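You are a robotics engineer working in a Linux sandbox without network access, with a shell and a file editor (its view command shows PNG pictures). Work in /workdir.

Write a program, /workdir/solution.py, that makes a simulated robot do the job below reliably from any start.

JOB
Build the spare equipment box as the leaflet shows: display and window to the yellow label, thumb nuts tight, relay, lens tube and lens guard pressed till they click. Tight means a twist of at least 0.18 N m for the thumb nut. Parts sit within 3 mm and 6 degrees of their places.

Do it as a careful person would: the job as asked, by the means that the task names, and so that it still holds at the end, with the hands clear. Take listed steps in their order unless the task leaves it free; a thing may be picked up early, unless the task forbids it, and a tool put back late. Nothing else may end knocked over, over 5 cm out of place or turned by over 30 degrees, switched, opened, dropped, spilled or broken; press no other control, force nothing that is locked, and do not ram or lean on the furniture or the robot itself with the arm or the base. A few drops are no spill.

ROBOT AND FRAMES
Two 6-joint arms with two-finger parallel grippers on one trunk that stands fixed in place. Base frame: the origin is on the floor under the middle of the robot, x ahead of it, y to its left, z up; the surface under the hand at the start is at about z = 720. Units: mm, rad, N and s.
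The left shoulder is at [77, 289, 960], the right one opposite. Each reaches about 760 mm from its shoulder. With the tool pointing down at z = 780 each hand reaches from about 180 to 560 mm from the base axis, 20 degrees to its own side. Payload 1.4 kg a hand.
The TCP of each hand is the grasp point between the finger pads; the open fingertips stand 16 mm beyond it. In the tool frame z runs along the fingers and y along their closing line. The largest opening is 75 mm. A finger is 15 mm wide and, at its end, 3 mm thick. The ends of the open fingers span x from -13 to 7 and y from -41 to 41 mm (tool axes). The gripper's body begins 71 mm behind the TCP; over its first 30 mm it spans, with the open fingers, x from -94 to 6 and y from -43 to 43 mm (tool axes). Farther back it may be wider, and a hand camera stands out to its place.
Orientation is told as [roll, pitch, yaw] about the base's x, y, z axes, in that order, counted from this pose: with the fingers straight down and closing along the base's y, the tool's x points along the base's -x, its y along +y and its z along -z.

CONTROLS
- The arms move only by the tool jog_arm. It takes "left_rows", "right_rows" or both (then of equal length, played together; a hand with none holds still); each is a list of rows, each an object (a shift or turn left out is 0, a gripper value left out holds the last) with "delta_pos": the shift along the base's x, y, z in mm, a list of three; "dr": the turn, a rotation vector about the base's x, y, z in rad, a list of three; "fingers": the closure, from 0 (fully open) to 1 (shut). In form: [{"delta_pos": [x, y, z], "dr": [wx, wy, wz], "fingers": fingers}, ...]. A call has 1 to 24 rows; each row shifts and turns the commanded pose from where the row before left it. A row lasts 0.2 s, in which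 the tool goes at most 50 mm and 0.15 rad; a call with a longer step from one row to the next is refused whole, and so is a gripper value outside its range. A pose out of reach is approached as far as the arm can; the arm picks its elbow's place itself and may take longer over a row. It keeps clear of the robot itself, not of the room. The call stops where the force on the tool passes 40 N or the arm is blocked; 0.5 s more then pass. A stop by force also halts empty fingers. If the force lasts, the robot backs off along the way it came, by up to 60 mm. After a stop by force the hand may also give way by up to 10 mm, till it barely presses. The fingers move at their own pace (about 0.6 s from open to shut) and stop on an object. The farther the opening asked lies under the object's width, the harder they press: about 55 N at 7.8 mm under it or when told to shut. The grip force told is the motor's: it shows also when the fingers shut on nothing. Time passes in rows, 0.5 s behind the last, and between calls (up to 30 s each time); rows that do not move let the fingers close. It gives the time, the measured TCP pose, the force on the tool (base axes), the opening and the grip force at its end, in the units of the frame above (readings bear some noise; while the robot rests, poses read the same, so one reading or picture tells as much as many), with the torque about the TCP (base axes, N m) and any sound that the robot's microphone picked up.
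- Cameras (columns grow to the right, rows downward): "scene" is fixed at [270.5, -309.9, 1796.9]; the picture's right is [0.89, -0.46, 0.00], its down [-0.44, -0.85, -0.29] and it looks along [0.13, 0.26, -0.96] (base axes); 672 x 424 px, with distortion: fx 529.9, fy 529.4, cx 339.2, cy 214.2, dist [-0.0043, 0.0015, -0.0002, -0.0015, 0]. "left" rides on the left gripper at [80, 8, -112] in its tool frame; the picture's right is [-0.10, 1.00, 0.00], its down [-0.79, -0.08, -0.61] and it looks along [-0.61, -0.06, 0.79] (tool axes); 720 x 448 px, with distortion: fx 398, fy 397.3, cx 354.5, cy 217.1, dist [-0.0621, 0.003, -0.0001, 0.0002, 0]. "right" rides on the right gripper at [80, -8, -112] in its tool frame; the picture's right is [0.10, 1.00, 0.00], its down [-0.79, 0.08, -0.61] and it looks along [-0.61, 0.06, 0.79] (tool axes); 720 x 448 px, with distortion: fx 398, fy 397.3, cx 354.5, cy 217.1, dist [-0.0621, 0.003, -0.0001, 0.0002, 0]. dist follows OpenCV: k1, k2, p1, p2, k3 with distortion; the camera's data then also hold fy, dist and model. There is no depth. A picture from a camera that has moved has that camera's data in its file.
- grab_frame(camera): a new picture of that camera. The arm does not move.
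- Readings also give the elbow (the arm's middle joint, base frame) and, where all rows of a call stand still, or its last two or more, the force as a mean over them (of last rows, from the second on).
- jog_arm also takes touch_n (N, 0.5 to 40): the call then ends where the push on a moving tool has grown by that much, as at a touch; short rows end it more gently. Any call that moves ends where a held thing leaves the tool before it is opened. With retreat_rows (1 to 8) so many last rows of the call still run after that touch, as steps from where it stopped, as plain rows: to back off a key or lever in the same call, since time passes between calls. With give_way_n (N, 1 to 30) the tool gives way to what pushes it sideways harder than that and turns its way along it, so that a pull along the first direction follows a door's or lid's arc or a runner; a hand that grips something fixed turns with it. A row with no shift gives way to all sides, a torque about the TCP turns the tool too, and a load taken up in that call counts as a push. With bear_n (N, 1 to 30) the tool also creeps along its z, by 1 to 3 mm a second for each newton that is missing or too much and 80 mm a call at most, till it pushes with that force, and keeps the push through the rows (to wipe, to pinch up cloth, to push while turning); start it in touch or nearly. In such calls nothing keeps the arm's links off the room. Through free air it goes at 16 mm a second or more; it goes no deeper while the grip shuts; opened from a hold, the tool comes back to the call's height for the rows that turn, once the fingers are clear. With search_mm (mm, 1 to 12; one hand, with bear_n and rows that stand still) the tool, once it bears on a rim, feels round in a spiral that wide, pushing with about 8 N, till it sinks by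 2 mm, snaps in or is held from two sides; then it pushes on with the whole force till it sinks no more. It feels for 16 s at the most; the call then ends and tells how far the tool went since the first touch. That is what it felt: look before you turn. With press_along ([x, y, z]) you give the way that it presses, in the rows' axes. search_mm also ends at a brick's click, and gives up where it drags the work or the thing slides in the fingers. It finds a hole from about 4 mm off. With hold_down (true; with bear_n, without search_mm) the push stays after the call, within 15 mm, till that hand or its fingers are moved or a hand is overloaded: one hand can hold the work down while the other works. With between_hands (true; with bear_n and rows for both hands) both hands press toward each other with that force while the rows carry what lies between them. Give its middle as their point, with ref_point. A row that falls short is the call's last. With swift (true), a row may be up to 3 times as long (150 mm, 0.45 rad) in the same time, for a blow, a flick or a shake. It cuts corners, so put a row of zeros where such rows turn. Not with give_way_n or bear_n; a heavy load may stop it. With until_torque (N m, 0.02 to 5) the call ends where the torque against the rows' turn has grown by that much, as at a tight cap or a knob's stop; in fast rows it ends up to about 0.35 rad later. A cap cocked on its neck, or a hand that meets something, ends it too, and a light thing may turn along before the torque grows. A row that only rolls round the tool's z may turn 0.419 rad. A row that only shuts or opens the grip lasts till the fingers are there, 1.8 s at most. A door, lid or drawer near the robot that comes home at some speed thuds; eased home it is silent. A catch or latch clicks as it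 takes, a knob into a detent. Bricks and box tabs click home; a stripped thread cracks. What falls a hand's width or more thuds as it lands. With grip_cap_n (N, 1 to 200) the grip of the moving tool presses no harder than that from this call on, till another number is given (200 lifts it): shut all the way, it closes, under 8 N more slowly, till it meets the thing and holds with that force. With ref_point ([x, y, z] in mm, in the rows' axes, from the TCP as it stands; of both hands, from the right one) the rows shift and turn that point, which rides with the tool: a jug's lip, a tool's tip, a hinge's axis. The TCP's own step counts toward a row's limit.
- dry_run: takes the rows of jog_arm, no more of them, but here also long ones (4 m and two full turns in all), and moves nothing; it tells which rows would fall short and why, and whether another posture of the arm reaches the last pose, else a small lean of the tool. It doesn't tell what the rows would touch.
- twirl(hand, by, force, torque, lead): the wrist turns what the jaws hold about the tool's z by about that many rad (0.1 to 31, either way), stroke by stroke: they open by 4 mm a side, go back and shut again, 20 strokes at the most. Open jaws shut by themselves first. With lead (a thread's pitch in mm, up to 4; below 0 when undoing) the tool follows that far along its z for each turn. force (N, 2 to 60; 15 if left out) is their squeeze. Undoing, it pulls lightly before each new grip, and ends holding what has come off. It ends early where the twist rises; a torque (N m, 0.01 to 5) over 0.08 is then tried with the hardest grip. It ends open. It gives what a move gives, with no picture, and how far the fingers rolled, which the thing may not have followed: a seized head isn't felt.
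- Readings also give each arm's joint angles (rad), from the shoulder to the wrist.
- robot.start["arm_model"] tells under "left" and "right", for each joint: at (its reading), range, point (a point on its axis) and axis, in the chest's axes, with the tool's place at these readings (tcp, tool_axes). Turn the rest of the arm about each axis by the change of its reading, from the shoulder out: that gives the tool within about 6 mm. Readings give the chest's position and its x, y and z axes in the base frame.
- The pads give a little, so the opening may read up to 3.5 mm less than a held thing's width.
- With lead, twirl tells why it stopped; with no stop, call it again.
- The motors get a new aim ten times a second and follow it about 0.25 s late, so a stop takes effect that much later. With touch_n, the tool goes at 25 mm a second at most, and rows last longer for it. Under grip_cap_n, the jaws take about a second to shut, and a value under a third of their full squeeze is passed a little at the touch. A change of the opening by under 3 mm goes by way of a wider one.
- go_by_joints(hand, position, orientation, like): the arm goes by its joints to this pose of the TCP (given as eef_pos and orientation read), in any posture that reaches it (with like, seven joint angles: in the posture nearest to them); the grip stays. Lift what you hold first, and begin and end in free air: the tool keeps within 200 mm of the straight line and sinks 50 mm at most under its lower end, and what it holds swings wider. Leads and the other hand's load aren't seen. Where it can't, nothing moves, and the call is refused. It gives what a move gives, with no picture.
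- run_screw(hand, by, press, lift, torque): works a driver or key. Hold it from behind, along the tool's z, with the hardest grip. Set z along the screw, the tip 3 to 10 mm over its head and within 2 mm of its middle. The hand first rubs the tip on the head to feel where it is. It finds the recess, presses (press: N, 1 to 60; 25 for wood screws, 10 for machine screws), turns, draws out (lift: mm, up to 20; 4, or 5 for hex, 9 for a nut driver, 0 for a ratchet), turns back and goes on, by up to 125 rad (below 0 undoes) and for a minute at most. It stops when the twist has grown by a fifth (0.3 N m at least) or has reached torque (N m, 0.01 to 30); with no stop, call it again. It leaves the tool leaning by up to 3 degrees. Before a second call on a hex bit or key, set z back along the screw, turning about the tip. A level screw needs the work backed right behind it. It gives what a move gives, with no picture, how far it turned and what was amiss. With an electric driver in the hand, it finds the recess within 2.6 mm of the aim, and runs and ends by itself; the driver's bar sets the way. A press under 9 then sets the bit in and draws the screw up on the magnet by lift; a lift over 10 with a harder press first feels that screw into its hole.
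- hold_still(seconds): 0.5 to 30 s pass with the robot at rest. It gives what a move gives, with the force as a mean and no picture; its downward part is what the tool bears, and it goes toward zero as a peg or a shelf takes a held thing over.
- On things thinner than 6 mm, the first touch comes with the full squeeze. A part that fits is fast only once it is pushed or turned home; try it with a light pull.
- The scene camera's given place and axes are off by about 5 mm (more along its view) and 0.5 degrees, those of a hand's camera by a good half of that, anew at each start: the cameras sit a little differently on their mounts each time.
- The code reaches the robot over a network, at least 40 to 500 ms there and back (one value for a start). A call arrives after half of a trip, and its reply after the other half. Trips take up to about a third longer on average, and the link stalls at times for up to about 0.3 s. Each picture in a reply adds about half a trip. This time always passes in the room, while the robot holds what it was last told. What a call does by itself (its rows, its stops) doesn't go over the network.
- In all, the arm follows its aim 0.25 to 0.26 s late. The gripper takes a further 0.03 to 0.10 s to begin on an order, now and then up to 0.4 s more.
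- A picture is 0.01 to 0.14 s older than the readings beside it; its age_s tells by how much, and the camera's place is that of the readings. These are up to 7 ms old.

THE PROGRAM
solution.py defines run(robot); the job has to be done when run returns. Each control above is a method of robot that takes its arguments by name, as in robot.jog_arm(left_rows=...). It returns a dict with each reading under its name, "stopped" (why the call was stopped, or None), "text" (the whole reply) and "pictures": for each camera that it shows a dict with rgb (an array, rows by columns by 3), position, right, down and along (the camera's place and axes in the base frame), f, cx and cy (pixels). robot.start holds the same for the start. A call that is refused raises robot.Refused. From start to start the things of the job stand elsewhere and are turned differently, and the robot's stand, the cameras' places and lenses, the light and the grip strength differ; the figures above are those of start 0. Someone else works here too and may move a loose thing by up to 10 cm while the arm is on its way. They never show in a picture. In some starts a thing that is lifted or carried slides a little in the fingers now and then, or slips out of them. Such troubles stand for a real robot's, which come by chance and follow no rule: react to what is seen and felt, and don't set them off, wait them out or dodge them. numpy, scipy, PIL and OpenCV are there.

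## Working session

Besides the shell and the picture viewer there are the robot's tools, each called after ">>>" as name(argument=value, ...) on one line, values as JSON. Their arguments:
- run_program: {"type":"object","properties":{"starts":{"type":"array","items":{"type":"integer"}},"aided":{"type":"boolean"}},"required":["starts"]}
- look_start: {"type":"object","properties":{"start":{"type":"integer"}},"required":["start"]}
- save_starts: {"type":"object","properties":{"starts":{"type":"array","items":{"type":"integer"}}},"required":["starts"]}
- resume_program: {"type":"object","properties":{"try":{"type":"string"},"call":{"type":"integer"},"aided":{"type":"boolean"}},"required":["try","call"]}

Start 0 reads:
t: 0.0
left_eef_pos: [315.0, 108.4, 984.9]
left_orientation: [-0.007, 0.002, -0.005]
left_ft_force: [0.3, 0.5, -0.3]
left_moment: [0.0, 0.02, -0.01]
left_opening: 75.3
left_grip_force: 0.1
left_joint angles: [0.565, 0.319, 0.0, 1.435, 1.386, 1.564, 0.562]
left_elbow: [146.9, 247.7, 1210.8]
right_eef_pos: [288.1, -169.2, 1008.0]
right_orientation: [0.005, 0.0, 0.0]
right_ft_force: [-0.6, -0.5, 0.6]
right_moment: [-0.04, 0.01, 0.0]
right_opening: 75.0
right_grip_force: 0.1
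right_joint angles: [0.447, 0.115, 0.0, 1.592, 1.431, 1.567, 0.445]
right_elbow: [107.0, -277.9, 1220.4]
chest position: [-0.1, 0.2, 960.0]
chest axes: [[1.0, -0.0004, 0.0], [0.0004, 1.0, 0.0], [0.0, 0.0, 1.0]]
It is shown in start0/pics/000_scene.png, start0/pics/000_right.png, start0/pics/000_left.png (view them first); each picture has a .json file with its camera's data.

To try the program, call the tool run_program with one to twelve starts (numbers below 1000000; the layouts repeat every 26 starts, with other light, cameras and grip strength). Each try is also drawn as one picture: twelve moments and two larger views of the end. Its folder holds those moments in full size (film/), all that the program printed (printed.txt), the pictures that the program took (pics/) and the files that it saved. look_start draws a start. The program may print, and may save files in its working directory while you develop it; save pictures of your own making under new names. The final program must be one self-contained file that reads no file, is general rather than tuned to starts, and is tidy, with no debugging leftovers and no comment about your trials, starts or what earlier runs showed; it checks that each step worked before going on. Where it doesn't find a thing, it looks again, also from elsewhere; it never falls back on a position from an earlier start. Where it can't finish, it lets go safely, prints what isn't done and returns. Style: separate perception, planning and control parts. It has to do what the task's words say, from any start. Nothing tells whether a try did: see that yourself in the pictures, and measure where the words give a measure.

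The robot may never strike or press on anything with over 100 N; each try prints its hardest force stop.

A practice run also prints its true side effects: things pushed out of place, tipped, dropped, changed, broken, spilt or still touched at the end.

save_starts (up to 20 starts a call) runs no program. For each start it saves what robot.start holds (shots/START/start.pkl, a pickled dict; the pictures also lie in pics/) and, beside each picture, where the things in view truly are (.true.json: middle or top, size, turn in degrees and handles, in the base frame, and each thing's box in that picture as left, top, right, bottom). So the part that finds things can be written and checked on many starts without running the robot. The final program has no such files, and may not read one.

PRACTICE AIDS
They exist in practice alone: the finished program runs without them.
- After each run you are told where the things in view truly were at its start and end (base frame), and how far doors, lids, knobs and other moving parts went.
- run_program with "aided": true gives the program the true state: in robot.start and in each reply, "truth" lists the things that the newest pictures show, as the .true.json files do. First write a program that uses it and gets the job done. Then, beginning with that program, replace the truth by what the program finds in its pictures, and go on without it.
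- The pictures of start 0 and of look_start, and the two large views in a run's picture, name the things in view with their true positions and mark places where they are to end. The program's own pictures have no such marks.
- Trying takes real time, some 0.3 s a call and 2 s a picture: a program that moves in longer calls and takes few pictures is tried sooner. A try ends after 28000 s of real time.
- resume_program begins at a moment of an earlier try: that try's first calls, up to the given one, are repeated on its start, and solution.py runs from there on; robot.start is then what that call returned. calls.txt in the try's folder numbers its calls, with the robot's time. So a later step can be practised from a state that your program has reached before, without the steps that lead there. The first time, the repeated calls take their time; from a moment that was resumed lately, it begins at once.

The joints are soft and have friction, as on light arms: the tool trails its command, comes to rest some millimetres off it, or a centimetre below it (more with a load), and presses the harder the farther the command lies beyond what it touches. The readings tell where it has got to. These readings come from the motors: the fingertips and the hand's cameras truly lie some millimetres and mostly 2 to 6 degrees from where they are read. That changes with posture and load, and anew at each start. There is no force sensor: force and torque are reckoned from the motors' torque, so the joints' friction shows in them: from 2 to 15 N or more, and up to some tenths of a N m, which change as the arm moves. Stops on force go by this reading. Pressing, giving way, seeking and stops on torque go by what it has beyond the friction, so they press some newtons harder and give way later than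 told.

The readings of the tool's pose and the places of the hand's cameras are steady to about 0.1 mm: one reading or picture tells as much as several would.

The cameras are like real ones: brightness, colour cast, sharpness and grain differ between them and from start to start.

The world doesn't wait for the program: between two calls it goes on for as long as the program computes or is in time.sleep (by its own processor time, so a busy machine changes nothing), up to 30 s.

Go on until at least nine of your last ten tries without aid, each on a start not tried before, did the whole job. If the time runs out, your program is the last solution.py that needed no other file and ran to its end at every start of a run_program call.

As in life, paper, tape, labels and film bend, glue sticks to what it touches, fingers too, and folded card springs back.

```bash
cd /workdir; ls -laR . | head -50; cat start0/pics/*.json; nproc; free -g; python3 -V; python3 -c "import cv2, scipy, numpy; print(cv2.__version__, scipy.__version__, numpy.__version__)"; pip list 2>/dev/null
```

```text
.:
total 16
drwxr-xr-x  4 agent agent 4096 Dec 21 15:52 .
drwxr-xr-x 22 root  root  4096 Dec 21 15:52 ..
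drwxr-xr-x  2 agent agent 4096 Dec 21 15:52 pics
drwxr-xr-x  3 agent agent 4096 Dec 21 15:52 start0

./pics:
total 8
drwxr-xr-x 2 agent agent 4096 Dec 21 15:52 .
drwxr-xr-x 4 agent agent 4096 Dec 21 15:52 ..

./start0:
total 12
drwxr-xr-x 3 agent agent 4096 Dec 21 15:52 .
drwxr-xr-x 4 agent agent 4096 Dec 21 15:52 ..
drwxr-xr-x 2 agent agent 4096 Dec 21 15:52 pics

./start0/pics:
total 1152
drwxr-xr-x 2 agent agent   4096 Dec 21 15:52 .
drwxr-xr-x 3 agent agent   4096 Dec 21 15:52 ..
-rw-r--r-- 1 agent agent    275 Jan  1  1970 000_left.json
-rw-r--r-- 1 agent agent 373098 Jan  1  1970 000_left.png
-rw-r--r-- 1 agent agent    274 Jan  1  1970 000_right.json
-rw-r--r-- 1 agent agent 377613 Jan  1  1970 000_right.png
-rw-r--r-- 1 agent agent    276 Jan  1  1970 000_scene.json
-rw-r--r-- 1 agent agent 400533 Jan  1  1970 000_scene.png
{"position": [235.8, 116.4, 1096.9], "right": [0.1034, 0.9946, -0.0085], "down": [0.7879, -0.0767, 0.611], "along": [0.6071, -0.0699, -0.7916], "f": 398.0, "cx": 354.5, "cy": 217.1, "fy": 397.3, "dist": [-0.0621, 0.003, -0.0001, 0.0002, 0], "model": "radial", "age_s": 0.087}{"position": [208.4, -177.2, 1119.4], "right": [-0.097, 0.9952, 0.0035], "down": [0.7869, 0.0745, 0.6126], "along": [0.6095, 0.0621, -0.7904], "f": 398.0, "cx": 354.5, "cy": 217.1, "fy": 397.3, "dist": [-0.0621, 0.003, -0.0001, 0.0002, 0], "model": "radial", "age_s": 0.075}{"position": [270.5, -309.9, 1796.9], "right": [0.8873, -0.4612, 0.0], "down": [-0.4416, -0.8496, -0.2885], "along": [0.1331, 0.256, -0.9575], "f": 529.9, "cx": 339.2, "cy": 214.2, "fy": 529.4, "dist": [-0.0043, 0.0015, -0.0002, -0.0015, 0], "model": "radial", "age_s": 0.092}2
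               total        used        free      shared  buff/cache   available
Mem:               3           0           3           0           0           3
Swap:              0           0           0
Python 3.13.15
4.12.0 1.16.1 2.3.5
```

View /workdir/start0/pics/000_scene.png

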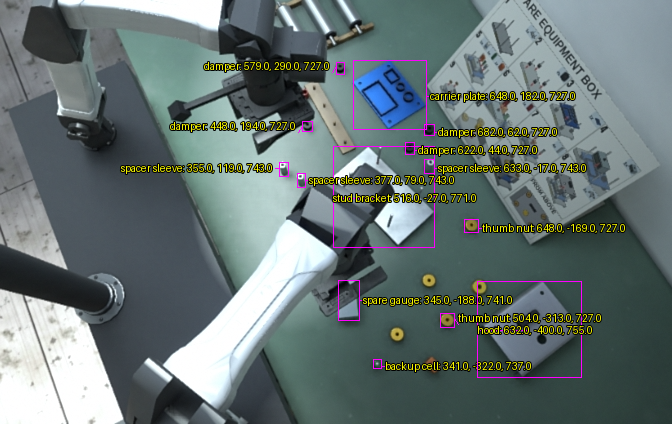

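View /workdir/start0/pics/000_right.png

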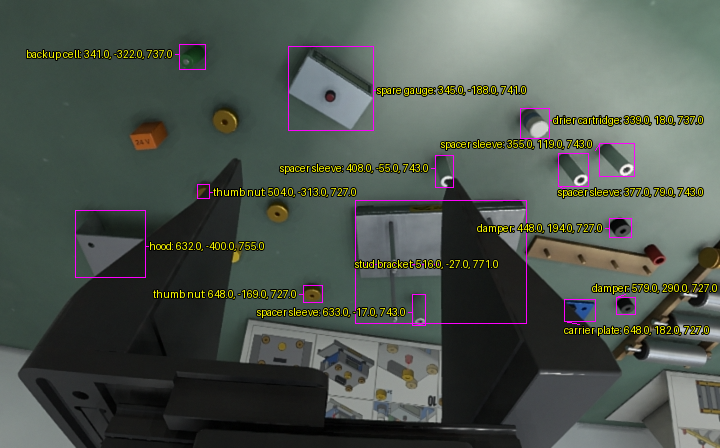

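View /workdir/start0/pics/000_left.png

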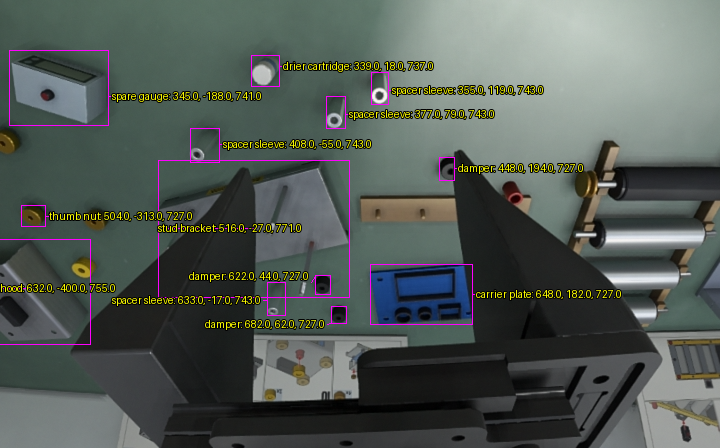

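>>> save_starts(starts=[0,1,2,3,4,5,6,7,8,9,10,11,12])

```text
shots/0: start.pkl, pics/000_scene.true.json, pics/000_right.true.json, pics/000_left.true.json
shots/1: start.pkl, pics/000_scene.true.json, pics/000_right.true.json, pics/000_left.true.json
shots/2: start.pkl, pics/000_scene.true.json, pics/000_right.true.json, pics/000_left.true.json
shots/3: start.pkl, pics/000_scene.true.json, pics/000_right.true.json, pics/000_left.true.json
shots/4: start.pkl, pics/000_scene.true.json, pics/000_right.true.json, pics/000_left.true.json
shots/5: start.pkl, pics/000_scene.true.json, pics/000_right.true.json, pics/000_left.true.json
shots/6: start.pkl, pics/000_scene.true.json, pics/000_right.true.json, pics/000_left.true.json
shots/7: start.pkl, pics/000_scene.true.json, pics/000_right.true.json, pics/000_left.true.json
shots/8: start.pkl, pics/000_scene.true.json, pics/000_right.true.json, pics/000_left.true.json
shots/9: start.pkl, pics/000_scene.true.json, pics/000_right.true.json, pics/000_left.true.json
shots/10: start.pkl, pics/000_scene.true.json, pics/000_right.true.json, pics/000_left.true.json
shots/11: start.pkl, pics/000_scene.true.json, pics/000_right.true.json, pics/000_left.true.json
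shots/12: start.pkl, pics/000_scene.true.json, pics/000_right.true.json, pics/000_left.true.json
```

>>> look_start(start=1)

```text
t: 0.0
left_eef_pos: [361.9, 156.9, 947.9]
left_orientation: [-0.003, 0.0, -0.004]
left_ft_force: [-0.3, 0.0, -0.2]
left_moment: [0.01, -0.02, -0.03]
left_opening: 75.1
left_grip_force: 0.1
left_joint angles: [0.391, 0.396, 0.0, 1.475, 1.269, 1.567, 0.387]
left_elbow: [175.1, 255.0, 1201.6]
right_eef_pos: [310.0, -122.5, 947.8]
right_orientation: [0.004, 0.002, 0.002]
right_ft_force: [-0.4, 0.6, 0.0]
right_moment: [-0.04, -0.01, 0.02]
right_opening: 74.9
right_grip_force: 0.1
right_joint angles: [0.541, 0.278, 0.0, 1.635, 1.227, 1.567, 0.539]
right_elbow: [141.4, -249.3, 1213.5]
chest position: [0.0, 0.1, 959.8]
chest axes: [[1.0, -0.0004, 0.0], [0.0004, 1.0, 0.0], [0.0, 0.0, 1.0]]
pictures: runs/002_start1/pics/000_scene.png, runs/002_start1/pics/000_right.png, runs/002_start1/pics/000_left.png
```

View /workdir/runs/002_start1/pics/000_scene.png

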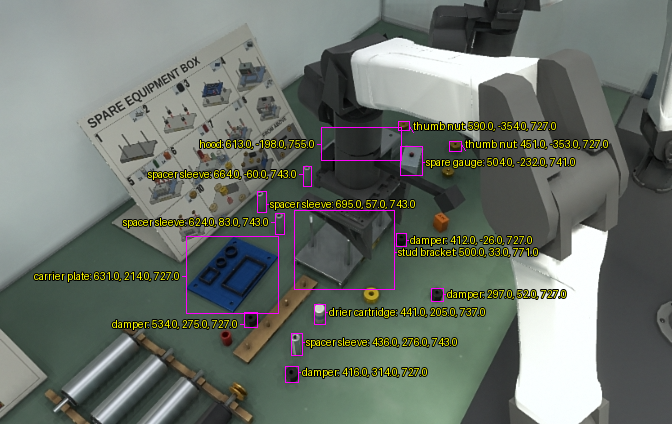

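```bash
cd /workdir; mkdir -p dev view; cat > dev/mont.py <<'E'
import sys,cv2,numpy as np
def mont(files,out,cols=2,scale=1.0):
    ims=[cv2.imread(f) if isinstance(f,str) else f for f in files]
    h=max(i.shape[0] for i in ims); w=max(i.shape[1] for i in ims)
    rows=(len(ims)+cols-1)//cols
    M=np.zeros((rows*h,cols*w,3),np.uint8)
    for k,i in enumerate(ims):
        M[k//cols*h:k//cols*h+i.shape[0],k%cols*w:k%cols*w+i.shape[1]]=i
    if scale!=1: M=cv2.resize(M,None,fx=scale,fy=scale,interpolation=cv2.INTER_AREA if scale<1 else cv2.INTER_CUBIC)
    cv2.imwrite(out,M)
if __name__=='__main__':
    mont(sys.argv[4:],sys.argv[1],int(sys.argv[2]),float(sys.argv[3]))
E
python3 dev/mont.py view/m.png 3 1 shots/{0,1,2,3,4,5,6,7,8,9,10,11}/pics/000_scene.png; for i in 0 1 2 3 4 5 6 7 8 9 10 11 12; do cat shots/$i/pics/000_scene.json | cut -c1-200; echo; done
```

```text
{"position": [270.5, -309.9, 1796.9], "right": [0.8873, -0.4612, 0.0], "down": [-0.4416, -0.8496, -0.2885], "along": [0.1331, 0.256, -0.9575], "f": 529.9, "cx": 339.2, "cy": 214.2, "fy": 529.4, "dist"

{"position": [153.0, 577.4, 1467.1], "right": [-0.8248, -0.5654, 0.0], "down": [-0.4083, 0.5955, -0.6919], "along": [0.3912, -0.5706, -0.722], "f": 504.6, "cx": 339.2, "cy": 214.2, "fy": 504.2, "dist"

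{"position": [111.7, 922.2, 1641.1], "right": [-0.934, -0.3572, 0.0], "down": [-0.2333, 0.6101, -0.7572], "along": [0.2705, -0.7072, -0.6532], "f": 564.6, "cx": 339.2, "cy": 214.2, "fy": 564.1, "dist"

{"position": [328.6, 95.5, 1797.0], "right": [-0.3893, -0.9211, 0.0], "down": [-0.9032, 0.3818, -0.1963], "along": [0.1808, -0.0764, -0.9806], "f": 463.7, "cx": 339.2, "cy": 214.2, "fy": 463.3, "dist"

{"position": [308.3, 407.8, 1695.3], "right": [-0.9286, -0.3712, 0.0], "down": [-0.3259, 0.8153, -0.4787], "along": [0.1777, -0.4445, -0.878], "f": 451.8, "cx": 339.2, "cy": 214.2, "fy": 451.4, "dist"

{"position": [141.8, -812.2, 1582.9], "right": [0.9294, -0.3689, 0.0], "down": [-0.2852, -0.7184, -0.6344], "along": [0.2341, 0.5897, -0.773], "f": 561.0, "cx": 339.2, "cy": 214.2, "fy": 560.5, "dist"

{"position": [-22.6, 379.3, 1718.9], "right": [-0.6673, -0.7448, 0.0], "down": [-0.6449, 0.5778, -0.5003], "along": [0.3726, -0.3339, -0.8659], "f": 438.0, "cx": 339.2, "cy": 214.2, "fy": 437.6, "dist

{"position": [401.6, 548.1, 1555.7], "right": [-0.9743, -0.2253, 0.0], "down": [-0.1793, 0.7754, -0.6054], "along": [0.1364, -0.5899, -0.7959], "f": 492.0, "cx": 339.2, "cy": 214.2, "fy": 491.5, "dist

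{"position": [170.3, -776.3, 1500.0], "right": [0.899, -0.438, 0.0], "down": [-0.3114, -0.6391, -0.7032], "along": [0.308, 0.6322, -0.711], "f": 492.4, "cx": 339.2, "cy": 214.2, "fy": 491.9, "dist": [

{"position": [-8.4, -734.8, 1449.0], "right": [0.8185, -0.5745, 0.0], "down": [-0.3846, -0.5479, -0.7429], "along": [0.4269, 0.6081, -0.6694], "f": 502.3, "cx": 339.2, "cy": 214.2, "fy": 501.8, "dist"

{"position": [120.3, 541.1, 1624.7], "right": [-0.8987, -0.4386, 0.0], "down": [-0.3633, 0.7444, -0.5603], "along": [0.2457, -0.5035, -0.8283], "f": 449.9, "cx": 339.2, "cy": 214.2, "fy": 449.5, "dist

{"position": [192.2, -638.0, 1626.2], "right": [0.8885, -0.4588, 0.0], "down": [-0.3497, -0.6771, -0.6475], "along": [0.2971, 0.5753, -0.7621], "f": 430.6, "cx": 339.2, "cy": 214.2, "fy": 430.2, "dist

{"position": [171.3, -699.4, 1489.0], "right": [0.8713, -0.4907, 0.0], "down": [-0.3344, -0.5938, -0.7319], "along": [0.3591, 0.6377, -0.6815], "f": 529.3, "cx": 339.2, "cy": 214.2, "fy": 528.8, "dist
```

View /workdir/view/m.png

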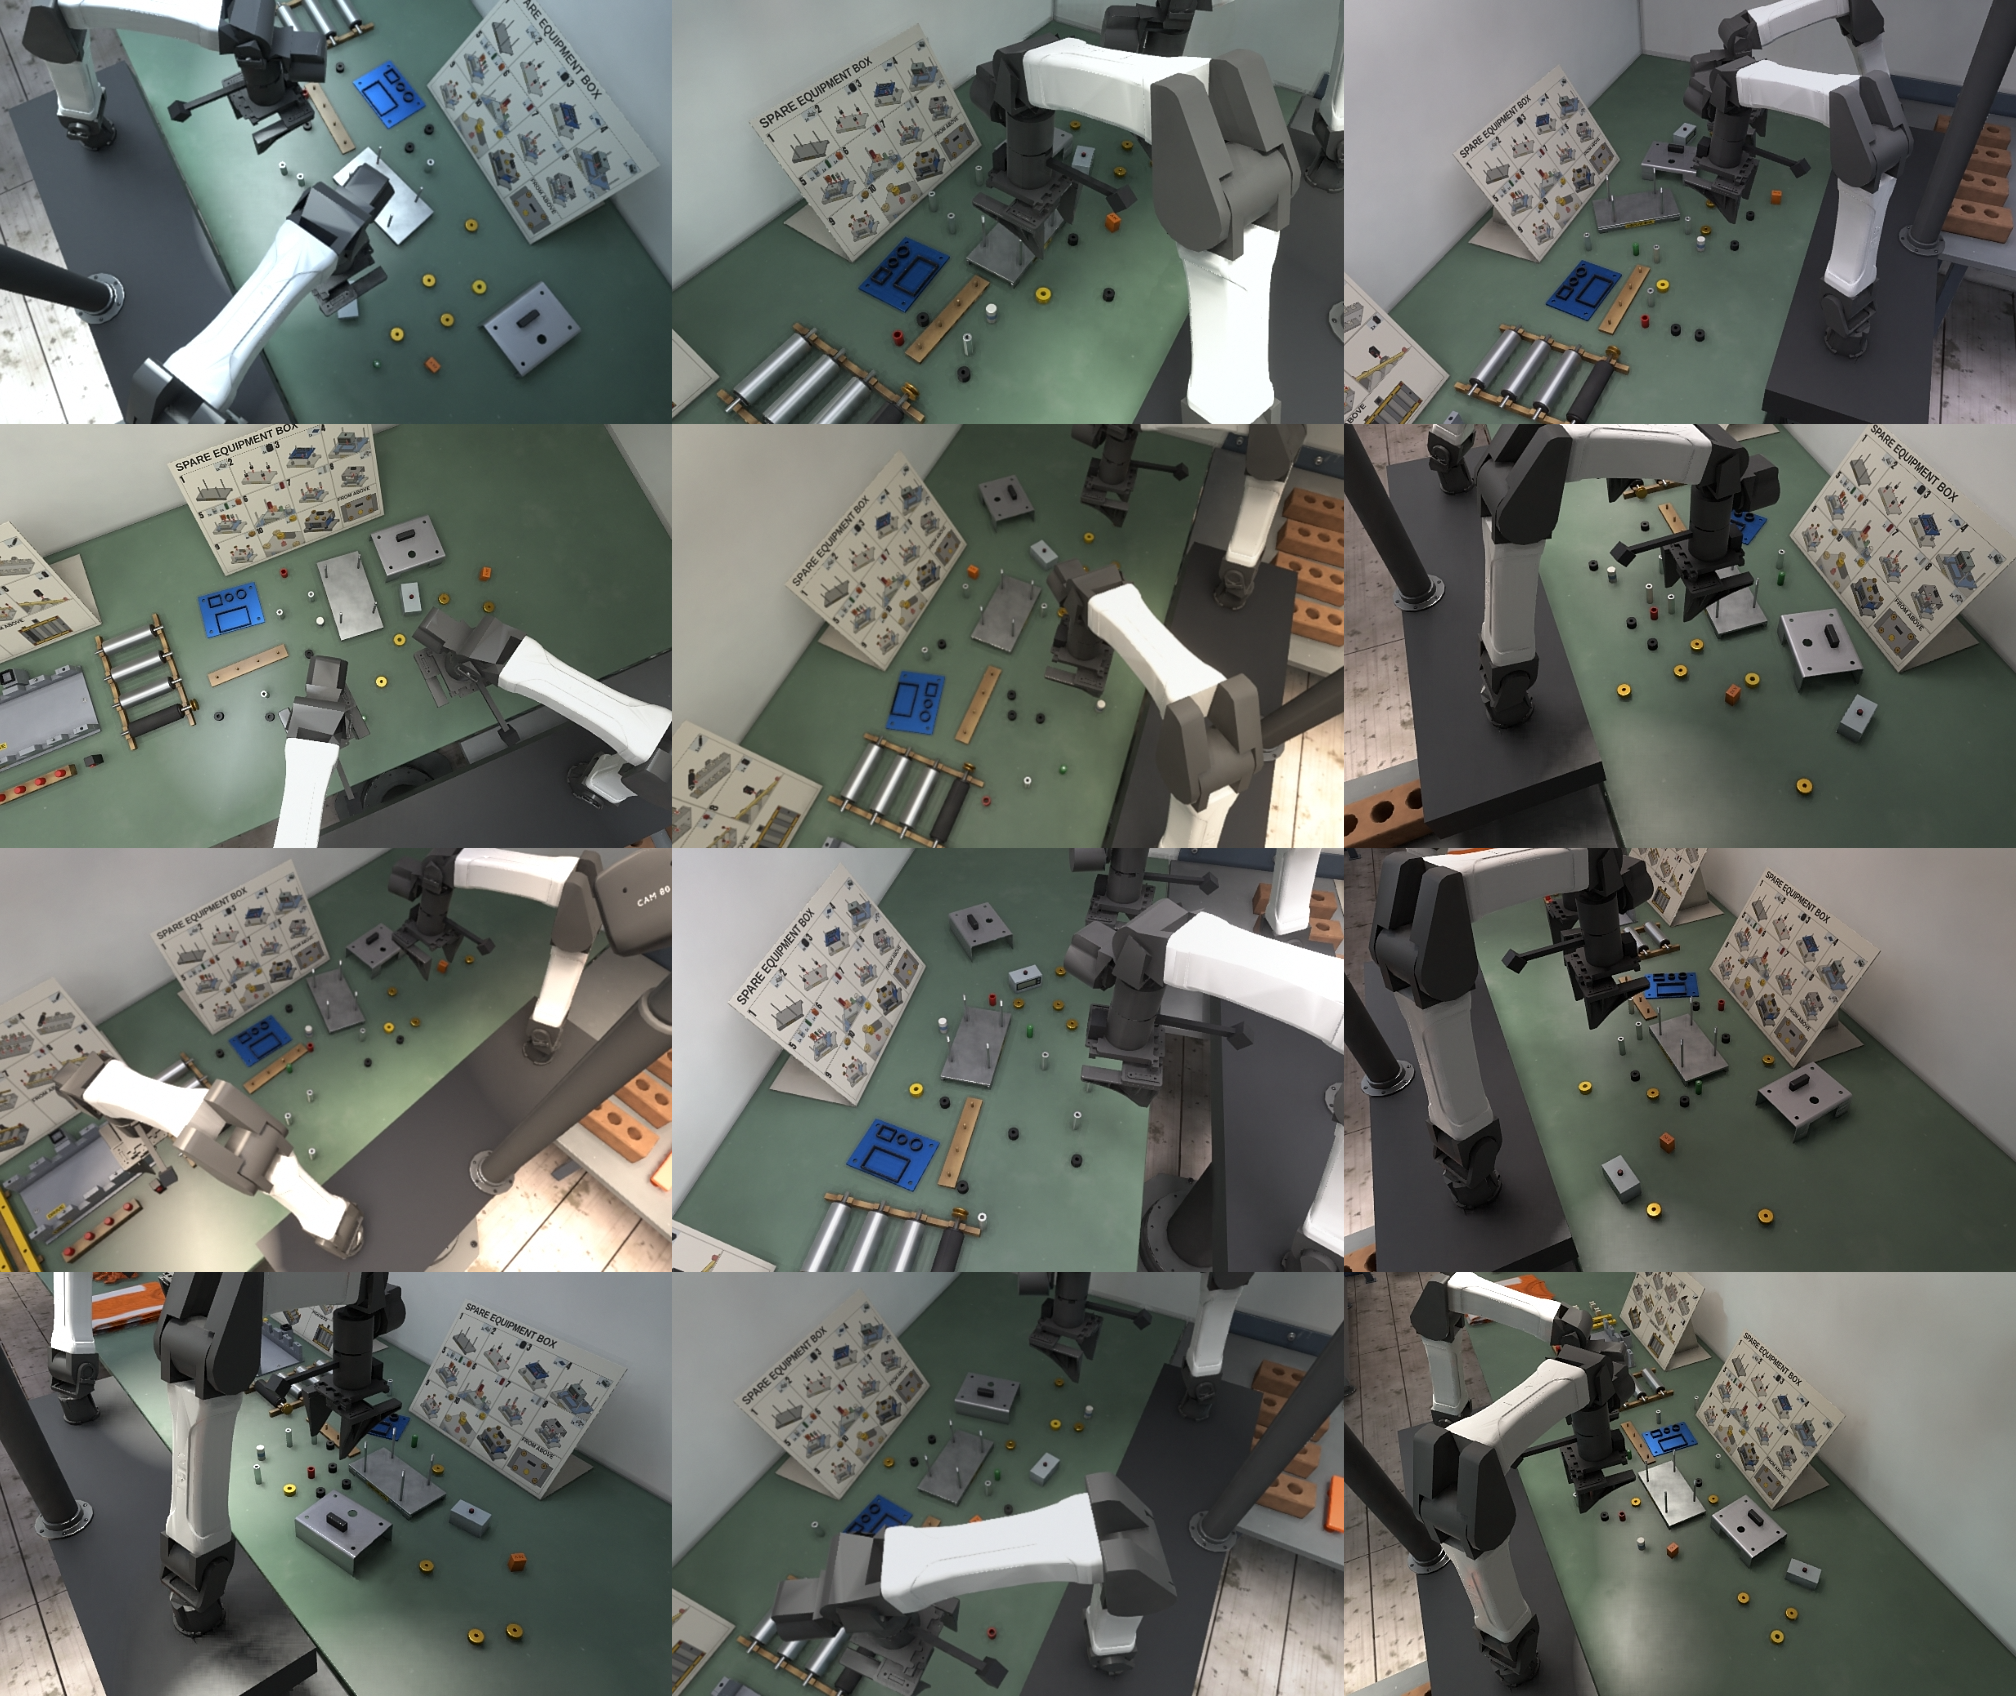

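>>> save_starts(starts=[13,14,15,16,17,18,19,20,21,22,23,24,25])

```text
shots/13: start.pkl, pics/000_scene.true.json, pics/000_right.true.json, pics/000_left.true.json
shots/14: start.pkl, pics/000_scene.true.json, pics/000_right.true.json, pics/000_left.true.json
shots/15: start.pkl, pics/000_scene.true.json, pics/000_right.true.json, pics/000_left.true.json
shots/16: start.pkl, pics/000_scene.true.json, pics/000_right.true.json, pics/000_left.true.json
shots/17: start.pkl, pics/000_scene.true.json, pics/000_right.true.json, pics/000_left.true.json
shots/18: start.pkl, pics/000_scene.true.json, pics/000_right.true.json, pics/000_left.true.json
shots/19: start.pkl, pics/000_scene.true.json, pics/000_right.true.json, pics/000_left.true.json
shots/20: start.pkl, pics/000_scene.true.json, pics/000_right.true.json, pics/000_left.true.json
shots/21: start.pkl, pics/000_scene.true.json, pics/000_right.true.json, pics/000_left.true.json
shots/22: start.pkl, pics/000_scene.true.json, pics/000_right.true.json, pics/000_left.true.json
shots/23: start.pkl, pics/000_scene.true.json, pics/000_right.true.json, pics/000_left.true.json
shots/24: start.pkl, pics/000_scene.true.json, pics/000_right.true.json, pics/000_left.true.json
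shots/25: start.pkl, pics/000_scene.true.json, pics/000_right.true.json, pics/000_left.true.json
```

```bash
cd /workdir; cat > dev/lay.py <<'E'
import json,pickle,numpy as np,collections
A=collections.defaultdict(list)
for s in range(26):
    T={}
    for c in ('scene','left','right'):
        for t in json.load(open(f'shots/{s}/pics/000_{c}.true.json'))['things']:
            T[(t['name'],tuple(t.get('centre',t.get('top',[0,0,0]))))]=t
    st=pickle.load(open(f'shots/{s}/start.pkl','rb'))
    b=[t for t in T.values() if t['name']=='stud bracket']
    print(s,len(T),st['left_eef_pos'],st['right_eef_pos'],st['chest position'],[(t['centre'],t['yaw']) for t in b])
    for t in T.values(): A[t['name']].append(t)
for n,L in A.items():
    c=np.array([t['centre'] for t in L]); 
    print(n,len(L),c.min(0),c.max(0),set(tuple(t['size']) for t in L),sorted(int(t['yaw']) for t in L) if len(L)<30 else '', set(t['tilt'] for t in L), set(k for t in L for k in t))
E
python3 dev/lay.py
```

```text
0 16 [315.0, 108.4, 984.9] [288.1, -169.2, 1008.0] [-0.1, 0.2, 960.0] [([516.0, -27.0, 771.0], -75.0)]
1 16 [361.9, 156.9, 947.9] [310.0, -122.5, 947.8] [0.0, 0.1, 959.8] [([500.0, 33.0, 771.0], -89.0)]
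2 16 [291.8, 164.3, 979.7] [322.7, -88.2, 948.9] [0.1, -0.1, 960.1] [([597.0, -18.0, 771.0], -145.0)]
3 16 [311.4, 120.1, 949.0] [309.2, -126.1, 948.6] [-0.0, 0.2, 960.0] [([616.0, -40.0, 771.0], 175.0)]
4 16 [272.6, 24.2, 947.4] [343.5, -374.1, 947.7] [-0.1, 0.0, 960.2] [([531.0, -150.0, 771.0], -92.0)]
5 16 [327.7, 67.7, 947.7] [348.7, -253.4, 947.5] [-0.1, 0.2, 959.9] [([512.0, -97.0, 771.0], -93.0)]
6 16 [372.5, 454.5, 946.9] [327.6, -220.3, 988.7] [0.0, 0.1, 960.1] [([561.0, -114.0, 771.0], -21.0)]
7 16 [313.2, 115.4, 985.0] [343.3, -196.4, 979.1] [0.0, -0.1, 960.0] [([632.0, -81.0, 771.0], -89.0)]
8 16 [320.3, 95.3, 968.9] [302.1, -141.3, 998.9] [-0.1, -0.0, 960.1] [([530.0, -42.0, 771.0], -90.0)]
9 16 [364.2, 475.3, 948.0] [338.8, -202.7, 983.0] [-0.0, -0.0, 959.9] [([562.0, -135.0, 771.0], -88.0)]
10 16 [271.7, 445.9, 994.9] [297.0, -151.7, 1022.0] [0.0, -0.0, 960.0] [([528.0, -1.0, 771.0], -88.0)]
11 16 [310.7, 122.9, 947.8] [252.1, -105.0, 1019.4] [-0.2, 0.0, 960.0] [([501.0, 19.0, 771.0], -90.0)]
12 16 [273.4, 441.8, 980.8] [339.8, -200.7, 969.0] [-0.0, -0.1, 959.9] [([608.0, 13.0, 771.0], -175.0)]
13 16 [295.5, 401.5, 976.8] [284.3, -273.5, 947.4] [-0.1, 0.1, 959.9] [([556.0, -75.0, 771.0], -85.0)]
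14 16 [282.9, 177.0, 1010.0] [325.5, -76.5, 947.7] [-0.1, -0.2, 960.0] [([530.0, 8.0, 771.0], -90.0)]
15 16 [370.2, 459.4, 945.3] [340.6, -200.2, 947.7] [-0.0, -0.1, 960.3] [([534.0, -160.0, 771.0], -87.0)]
16 16 [320.9, 93.2, 976.0] [358.7, -214.3, 948.8] [-0.1, -0.0, 959.9] [([560.0, -32.0, 771.0], -148.0)]
17 16 [327.7, 68.3, 948.5] [293.5, -159.0, 994.3] [-0.0, -0.1, 960.0] [([632.0, -134.0, 771.0], -75.0)]
18 16 [308.2, 128.8, 1005.1] [318.7, -102.3, 947.9] [0.0, -0.1, 959.9] [([537.0, 5.0, 771.0], -84.0)]
19 16 [377.1, 444.7, 947.7] [329.0, -315.7, 984.1] [0.1, -0.1, 960.2] [([580.0, -69.0, 771.0], 90.0)]
20 16 [314.6, 347.7, 947.1] [285.9, -315.9, 948.4] [0.2, -0.0, 960.1] [([509.0, -194.0, 771.0], 173.0)]
21 16 [304.0, 387.1, 946.6] [275.5, -283.4, 948.5] [0.2, -0.1, 960.0] [([600.0, -132.0, 771.0], -180.0)]
22 16 [262.7, 73.7, 1004.3] [309.6, -125.2, 989.5] [-0.0, 0.1, 960.1] [([525.0, -43.0, 771.0], -96.0)]
23 16 [258.2, 91.8, 1016.7] [333.7, -210.7, 948.8] [0.0, -0.1, 960.1] [([645.0, -13.0, 771.0], 119.0)]
24 16 [334.1, 212.2, 947.5] [350.6, -493.5, 947.6] [-0.1, -0.0, 960.0] [([515.0, 33.0, 771.0], -98.0)]
25 16 [328.1, 219.5, 971.3] [353.4, -484.7, 947.3] [-0.1, -0.1, 959.9] [([519.0, 12.0, 771.0], 91.0)]
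stud bracket 26 [ 500. -194.  771.] [645.  33. 771.] {(200.0, 105.0, 102.0)} [-180, -175, -148, -145, -98, -96, -93, -92, -90, -90, -90, -89, -89, -88, -88, -87, -85, -84, -75, -75, -21, 90, 91, 119, 173, 175] {0} {'tilt', 'box', 'foot_top_z', 'centre', 'yaw', 'size', 'name'}
damper 104 [ 228. -236.  727.] [737. 361. 727.] {(20.0, 20.0, 15.0)}  {0} {'tilt', 'box', 'foot_top_z', 'centre', 'yaw', 'size', 'name'}
spacer sleeve 104 [ 255. -216.  743.] [789. 367. 751.] {(14.0, 14.0, 46.0)}  {0} {'tilt', 'box', 'foot_top_z', 'centre', 'yaw', 'size', 'name'}
carrier plate 26 [563.  32. 727.] [718. 292. 727.] {(140.0, 104.0, 15.0)} [-127, -119, -109, -101, -97, -96, -96, -96, -96, -94, -94, -94, -94, -84, -84, -58, -52, -22, -8, -4, 82, 95, 104, 154, 171, 178] {0} {'tilt', 'box', 'foot_top_z', 'centre', 'yaw', 'size', 'name'}
spare gauge 26 [ 272. -591.  741.] [726. -32. 741.] {(70.0, 40.0, 43.0)} [-153, -147, -143, -120, -112, -110, -102, -98, -96, -82, -75, -71, -33, -28, -16, 68, 72, 79, 86, 87, 100, 105, 127, 141, 165, 169] {0} {'tilt', 'box', 'foot_top_z', 'centre', 'yaw', 'size', 'name'}
backup cell 26 [ 278. -374.  737.] [689. 288. 737.] {(14.0, 14.0, 34.0)} [-175, -157, -142, -121, -114, -98, -78, -61, -60, -59, -57, -18, 10, 27, 29, 34, 38, 45, 59, 101, 104, 114, 114, 128, 162, 162] {0} {'tilt', 'box', 'foot_top_z', 'centre', 'yaw', 'size', 'name'}
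drier cartridge 26 [ 246. -565.  737.] [723. 246. 737.] {(18.0, 18.0, 34.0)} [-170, -129, -124, -121, -119, -118, -109, -99, -73, -45, -41, -34, -18, -12, 23, 37, 49, 67, 73, 87, 97, 117, 121, 149, 149, 179] {0} {'tilt', 'box', 'foot_top_z', 'centre', 'yaw', 'size', 'name'}
hood 26 [ 377. -500.  755.] [ 733. -176.  755.] {(147.0, 116.0, 70.0)} [-174, -157, -105, -102, -93, -92, -91, -90, -89, -86, -84, -82, -81, -76, -51, 7, 7, 10, 11, 18, 82, 87, 103, 113, 133, 178] {0} {'tilt', 'box', 'foot_top_z', 'centre', 'yaw', 'size', 'name'}
thumb nut 52 [ 256. -556.  727.] [685.  63. 727.] {(26.0, 26.0, 15.0)}  {0} {'tilt', 'box', 'foot_top_z', 'centre', 'yaw', 'size', 'name'}
```

```bash
cd /workdir; cat > dev/base0.py <<'E'
import numpy as np, cv2, pickle
from scipy.spatial.transform import Rotation as Rot
R0=np.diag([-1.,1.,-1.])
def rot_of(rpy): return Rot.from_euler('xyz',rpy).as_matrix()@R0
def ori(yaw=0,pitch=0,roll=0): return Rot.from_euler('xyz',[roll,pitch,yaw]).as_matrix()@R0
class Arm:
    def __init__(s,robot,side):
        s.r=robot; s.side=side; s.upd(robot.start); s.cp=s.p.copy(); s.cR=s.R.copy()
    def upd(s,o):
        s.o=o; s.p=np.array(o[s.side+'_eef_pos'],float); s.R=rot_of(o[s.side+'_orientation'])
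    def jog(s,rows,**k):
        o=s.r.jog_arm(**{s.side+'_rows':rows},**k); s.upd(o); return o
    def go(s,p,R=None,step=45,fingers=None,**k):
        p=np.array(p,float); R=s.cR if R is None else R
        d=p-s.cp; w=Rot.from_matrix(R@s.cR.T).as_rotvec()
        n=int(max(1,np.ceil(np.linalg.norm(d)/step),np.ceil(np.linalg.norm(w)/0.14)))
        rows=[{'delta_pos':list(d/n),'dr':list(w/n)} for i in range(n)]
        if fingers is not None: rows[0]['fingers']=fingers
        for i in range(0,n,24): o=s.jog(rows[i:i+24],**k)
        s.cp=p; s.cR=R
        print(s.side,'cmd',p.round(1),'got',s.p,'rot err',np.degrees(Rot.from_matrix(s.R@R.T).as_rotvec()).round(1),'F',o[s.side+'_ft_force'],o['stopped'],list(o['pictures']))
        return o
E
cat dev/base0.py > solution.py; cat >> solution.py <<'E'
def run(robot):
    print([a for a in dir(robot) if not a.startswith('_')])
    L=Arm(robot,'left'); R=Arm(robot,'right')
    o=L.go([300,330,1000],ori())
    print(o['text'])
    o=R.go([480,-80,980],ori(pitch=-0.4))
    o=robot.grab_frame(camera='right'); print(o['text'], list(o))
    robot.grab_frame(camera='scene')
    for y in (-220,-150,-80,-10,60):
        R.go([680,y,960],ori(pitch=-0.6))
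        robot.grab_frame(camera='right')
    for y in (60,-10,-80,-150,-220):
        R.go([680,y,880],ori(pitch=-0.6))
        robot.grab_frame(camera='right')
E
```

```text
(no output)
```

>>> run_program(starts=[0], aided=true)

```text
start 0: the program ran to its end; ended at 22 s after 24 calls; force stops 0; side effects: none; picture: runs/004_start0/film.png
truly, at the start (base frame, mm): stud bracket middle [516.0, -27.0, 771.0], turned -75.0 degrees; damper middle [579.0, 290.0, 727.0], turned -71.0 degrees; spacer sleeve middle [633.0, -17.0, 743.0], turned -149.0 degrees; damper middle [448.0, 194.0, 727.0], turned 136.0 degrees; spacer sleeve middle [355.0, 119.0, 743.0], turned 65.0 degrees; damper middle [682.0, 62.0, 727.0], turned 154.0 degrees; spacer sleeve middle [408.0, -55.0, 743.0], turned 110.0 degrees; damper middle [622.0, 44.0, 727.0], turned -6.0 degrees; spacer sleeve middle [377.0, 79.0, 743.0], turned -165.0 degrees; carrier plate middle [648.0, 182.0, 727.0], turned -84.0 degrees; spare gauge middle [345.0, -188.0, 741.0], turned -112.0 degrees; backup cell middle [341.0, -322.0, 737.0], turned 29.0 degrees; drier cartridge middle [339.0, 18.0, 737.0], turned -12.0 degrees; hood middle [632.0, -400.0, 755.0], turned 7.0 degrees; thumb nut middle [648.0, -169.0, 727.0], turned 39.0 degrees; thumb nut middle [504.0, -313.0, 727.0], turned 85.0 degrees
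truly, at the end (base frame, mm): stud bracket middle [516.0, -27.0, 771.0], turned -75.0 degrees; damper middle [579.0, 290.0, 727.0], turned -71.0 degrees; spacer sleeve middle [633.0, -17.0, 743.0], turned -149.0 degrees; damper middle [448.0, 194.0, 727.0], turned 136.0 degrees; spacer sleeve middle [355.0, 119.0, 743.0], turned 65.0 degrees; damper middle [682.0, 62.0, 727.0], turned 154.0 degrees; spacer sleeve middle [408.0, -55.0, 743.0], turned 110.0 degrees; damper middle [622.0, 44.0, 727.0], turned -6.0 degrees; spacer sleeve middle [377.0, 79.0, 743.0], turned -165.0 degrees; carrier plate middle [648.0, 182.0, 727.0], turned -84.0 degrees; spare gauge middle [345.0, -188.0, 741.0], turned -112.0 degrees; drier cartridge middle [339.0, 18.0, 737.0], turned -12.0 degrees; hood middle [632.0, -400.0, 755.0], turned 7.0 degrees; thumb nut middle [648.0, -169.0, 727.0], turned 39.0 degrees; thumb nut middle [504.0, -313.0, 727.0], turned 85.0 degrees; thumb nut middle [403.0, -292.0, 727.0], turned 135.0 degrees
['Refused', 'start']
left cmd [ 300.  330. 1000.] got [300.9 330.8 999.1] rot err [ 0.2 -0.1  0.1] F [3.6, 0.7, 1.9] None []
t: 1.8
left_eef_pos: [300.9, 330.8, 999.1]
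left_orientation: [0.004, -0.001, 0.002]
left_ft_force: [3.6, 0.7, 1.9]
left_moment: [0.03, -0.02, 0.04]
left_opening: 75.3
left_grip_force: 0.0
left_joint angles: [-0.106, 0.054, 0.0, 1.695, 1.391, 1.574, -0.105]
left_elbow: [94.7, 305.1, 1223.1]
right_eef_pos: [288.1, -169.2, 1008.0]
right_orientation: [0.005, 0.0, 0.002]
right_ft_force: [0.4, -0.4, -0.5]
right_moment: [-0.04, -0.03, -0.04]
right_opening: 75.0
right_grip_force: 0.2
right_joint angles: [0.447, 0.115, 0.0, 1.592, 1.431, 1.567, 0.445]
right_elbow: [105.4, -275.9, 1221.6]
left joints allow a turn about the tool's z of: [2.094, -2.269]
chest position: [-0.1, 0.2, 960.0]
chest axes: [[1.0, 0.0, 0.0], [0.0, 1.0, 0.0], [0.0, 0.0, 1.0]]
right cmd [480. -80. 980.] got [479.8 -79.3 980.4] rot err [-0.  -0.   0.1] F [-6.4, -3.8, -3.0] None []
taken ['stopped', 'text', 'taken', 'truth', 'pictures']
right cmd [ 680. -220.  960.] got [ 606.9 -167.8  968. ] rot err [ 0.1  3.2 -0.5] F [-3.9, -0.6, -0.4] None []
right cmd [ 680. -150.  960.] got [ 602.9 -164.1  966.6] rot err [-0.1  3.8 -0.2] F [1.3, 0.8, 0.0] None []
right cmd [680. -80. 960.] got [ 601.  -152.5  967.7] rot err [0.1 3.6 0.1] F [0.7, 0.3, -0.5] None []
right cmd [680. -10. 960.] got [ 601.3 -148.6  966.4] rot err [0.2 3.4 0.2] F [-2.2, -0.3, 0.2] None []
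right cmd [680.  60. 960.] got [ 600.6 -143.4  968.2] rot err [0.3 3.  0.3] F [-3.2, -1.0, -0.1] None []
right cmd [680.  60. 880.] got [ 596.2 -144.9  880.2] rot err [-0.2  4.6  0.2] F [9.0, 3.3, 0.3] None []
right cmd [680. -10. 880.] got [ 598.9 -214.7  882.2] rot err [ 0.   3.9 -0.1] F [5.7, 1.0, -0.1] None []
right cmd [680. -80. 880.] got [ 599.5 -284.5  882.6] rot err [ 0.   3.9 -0.1] F [4.4, 0.4, -0.4] None []
right cmd [ 680. -150.  880.] got [ 599.6 -354.4  884.7] rot err [ 0.   3.5 -0.1] F [-5.6, 0.5, -1.0] None []
right cmd [ 680. -220.  880.] got [ 599.  -424.7  885.5] rot err [ 0.   3.5 -0.1] F [-7.1, 2.3, -1.4] None []
```

```bash
cd /workdir; ls -R runs/004_start0; cat runs/004_start0/calls.txt | cut -c1-200; python3 dev/mont.py view/m.png 3 1 runs/004_start0/pics/*.png
```

```text
runs/004_start0:
calls.txt
film
film.png
pics
printed.txt
solution.py

runs/004_start0/film:
00_0s.png
01_0s.png
02_4s.png
03_4s.png
04_10s.png
05_10s.png
06_16s.png
07_16s.png
08_21s.png
09_21s.png
10_22s.png
11_22s.png

runs/004_start0/pics:
000_left.json
000_left.png
000_right.json
000_right.png
000_scene.json
000_scene.png
003_right.json
003_right.png
004_scene.json
004_scene.png
006_right.json
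006_right.png
008_right.json
008_right.png
010_right.json
010_right.png
013_right.json
013_right.png
015_right.json
015_right.png
017_right.json
017_right.png
020_right.json
020_right.png
022_right.json
022_right.png
024_right.json
024_right.png
027_right.json
027_right.png
1 1.8 s jog_arm
2 3.6 s jog_arm
3 3.9 s grab_frame
4 4.4 s grab_frame
5 6.2 s jog_arm
6 6.6 s grab_frame
7 7.8 s jog_arm
8 8.1 s grab_frame
9 9.3 s jog_arm
10 9.7 s grab_frame
11 10.9 s jog_arm
12 11.2 s grab_frame
13 12.4 s jog_arm
14 12.7 s grab_frame
15 14.2 s jog_arm
16 14.5 s grab_frame
17 16.0 s jog_arm
18 16.3 s grab_frame
19 17.7 s jog_arm
20 18.0 s grab_frame
21 19.4 s jog_arm
22 19.7 s grab_frame
23 21.1 s jog_arm
24 21.5 s grab_frame
```

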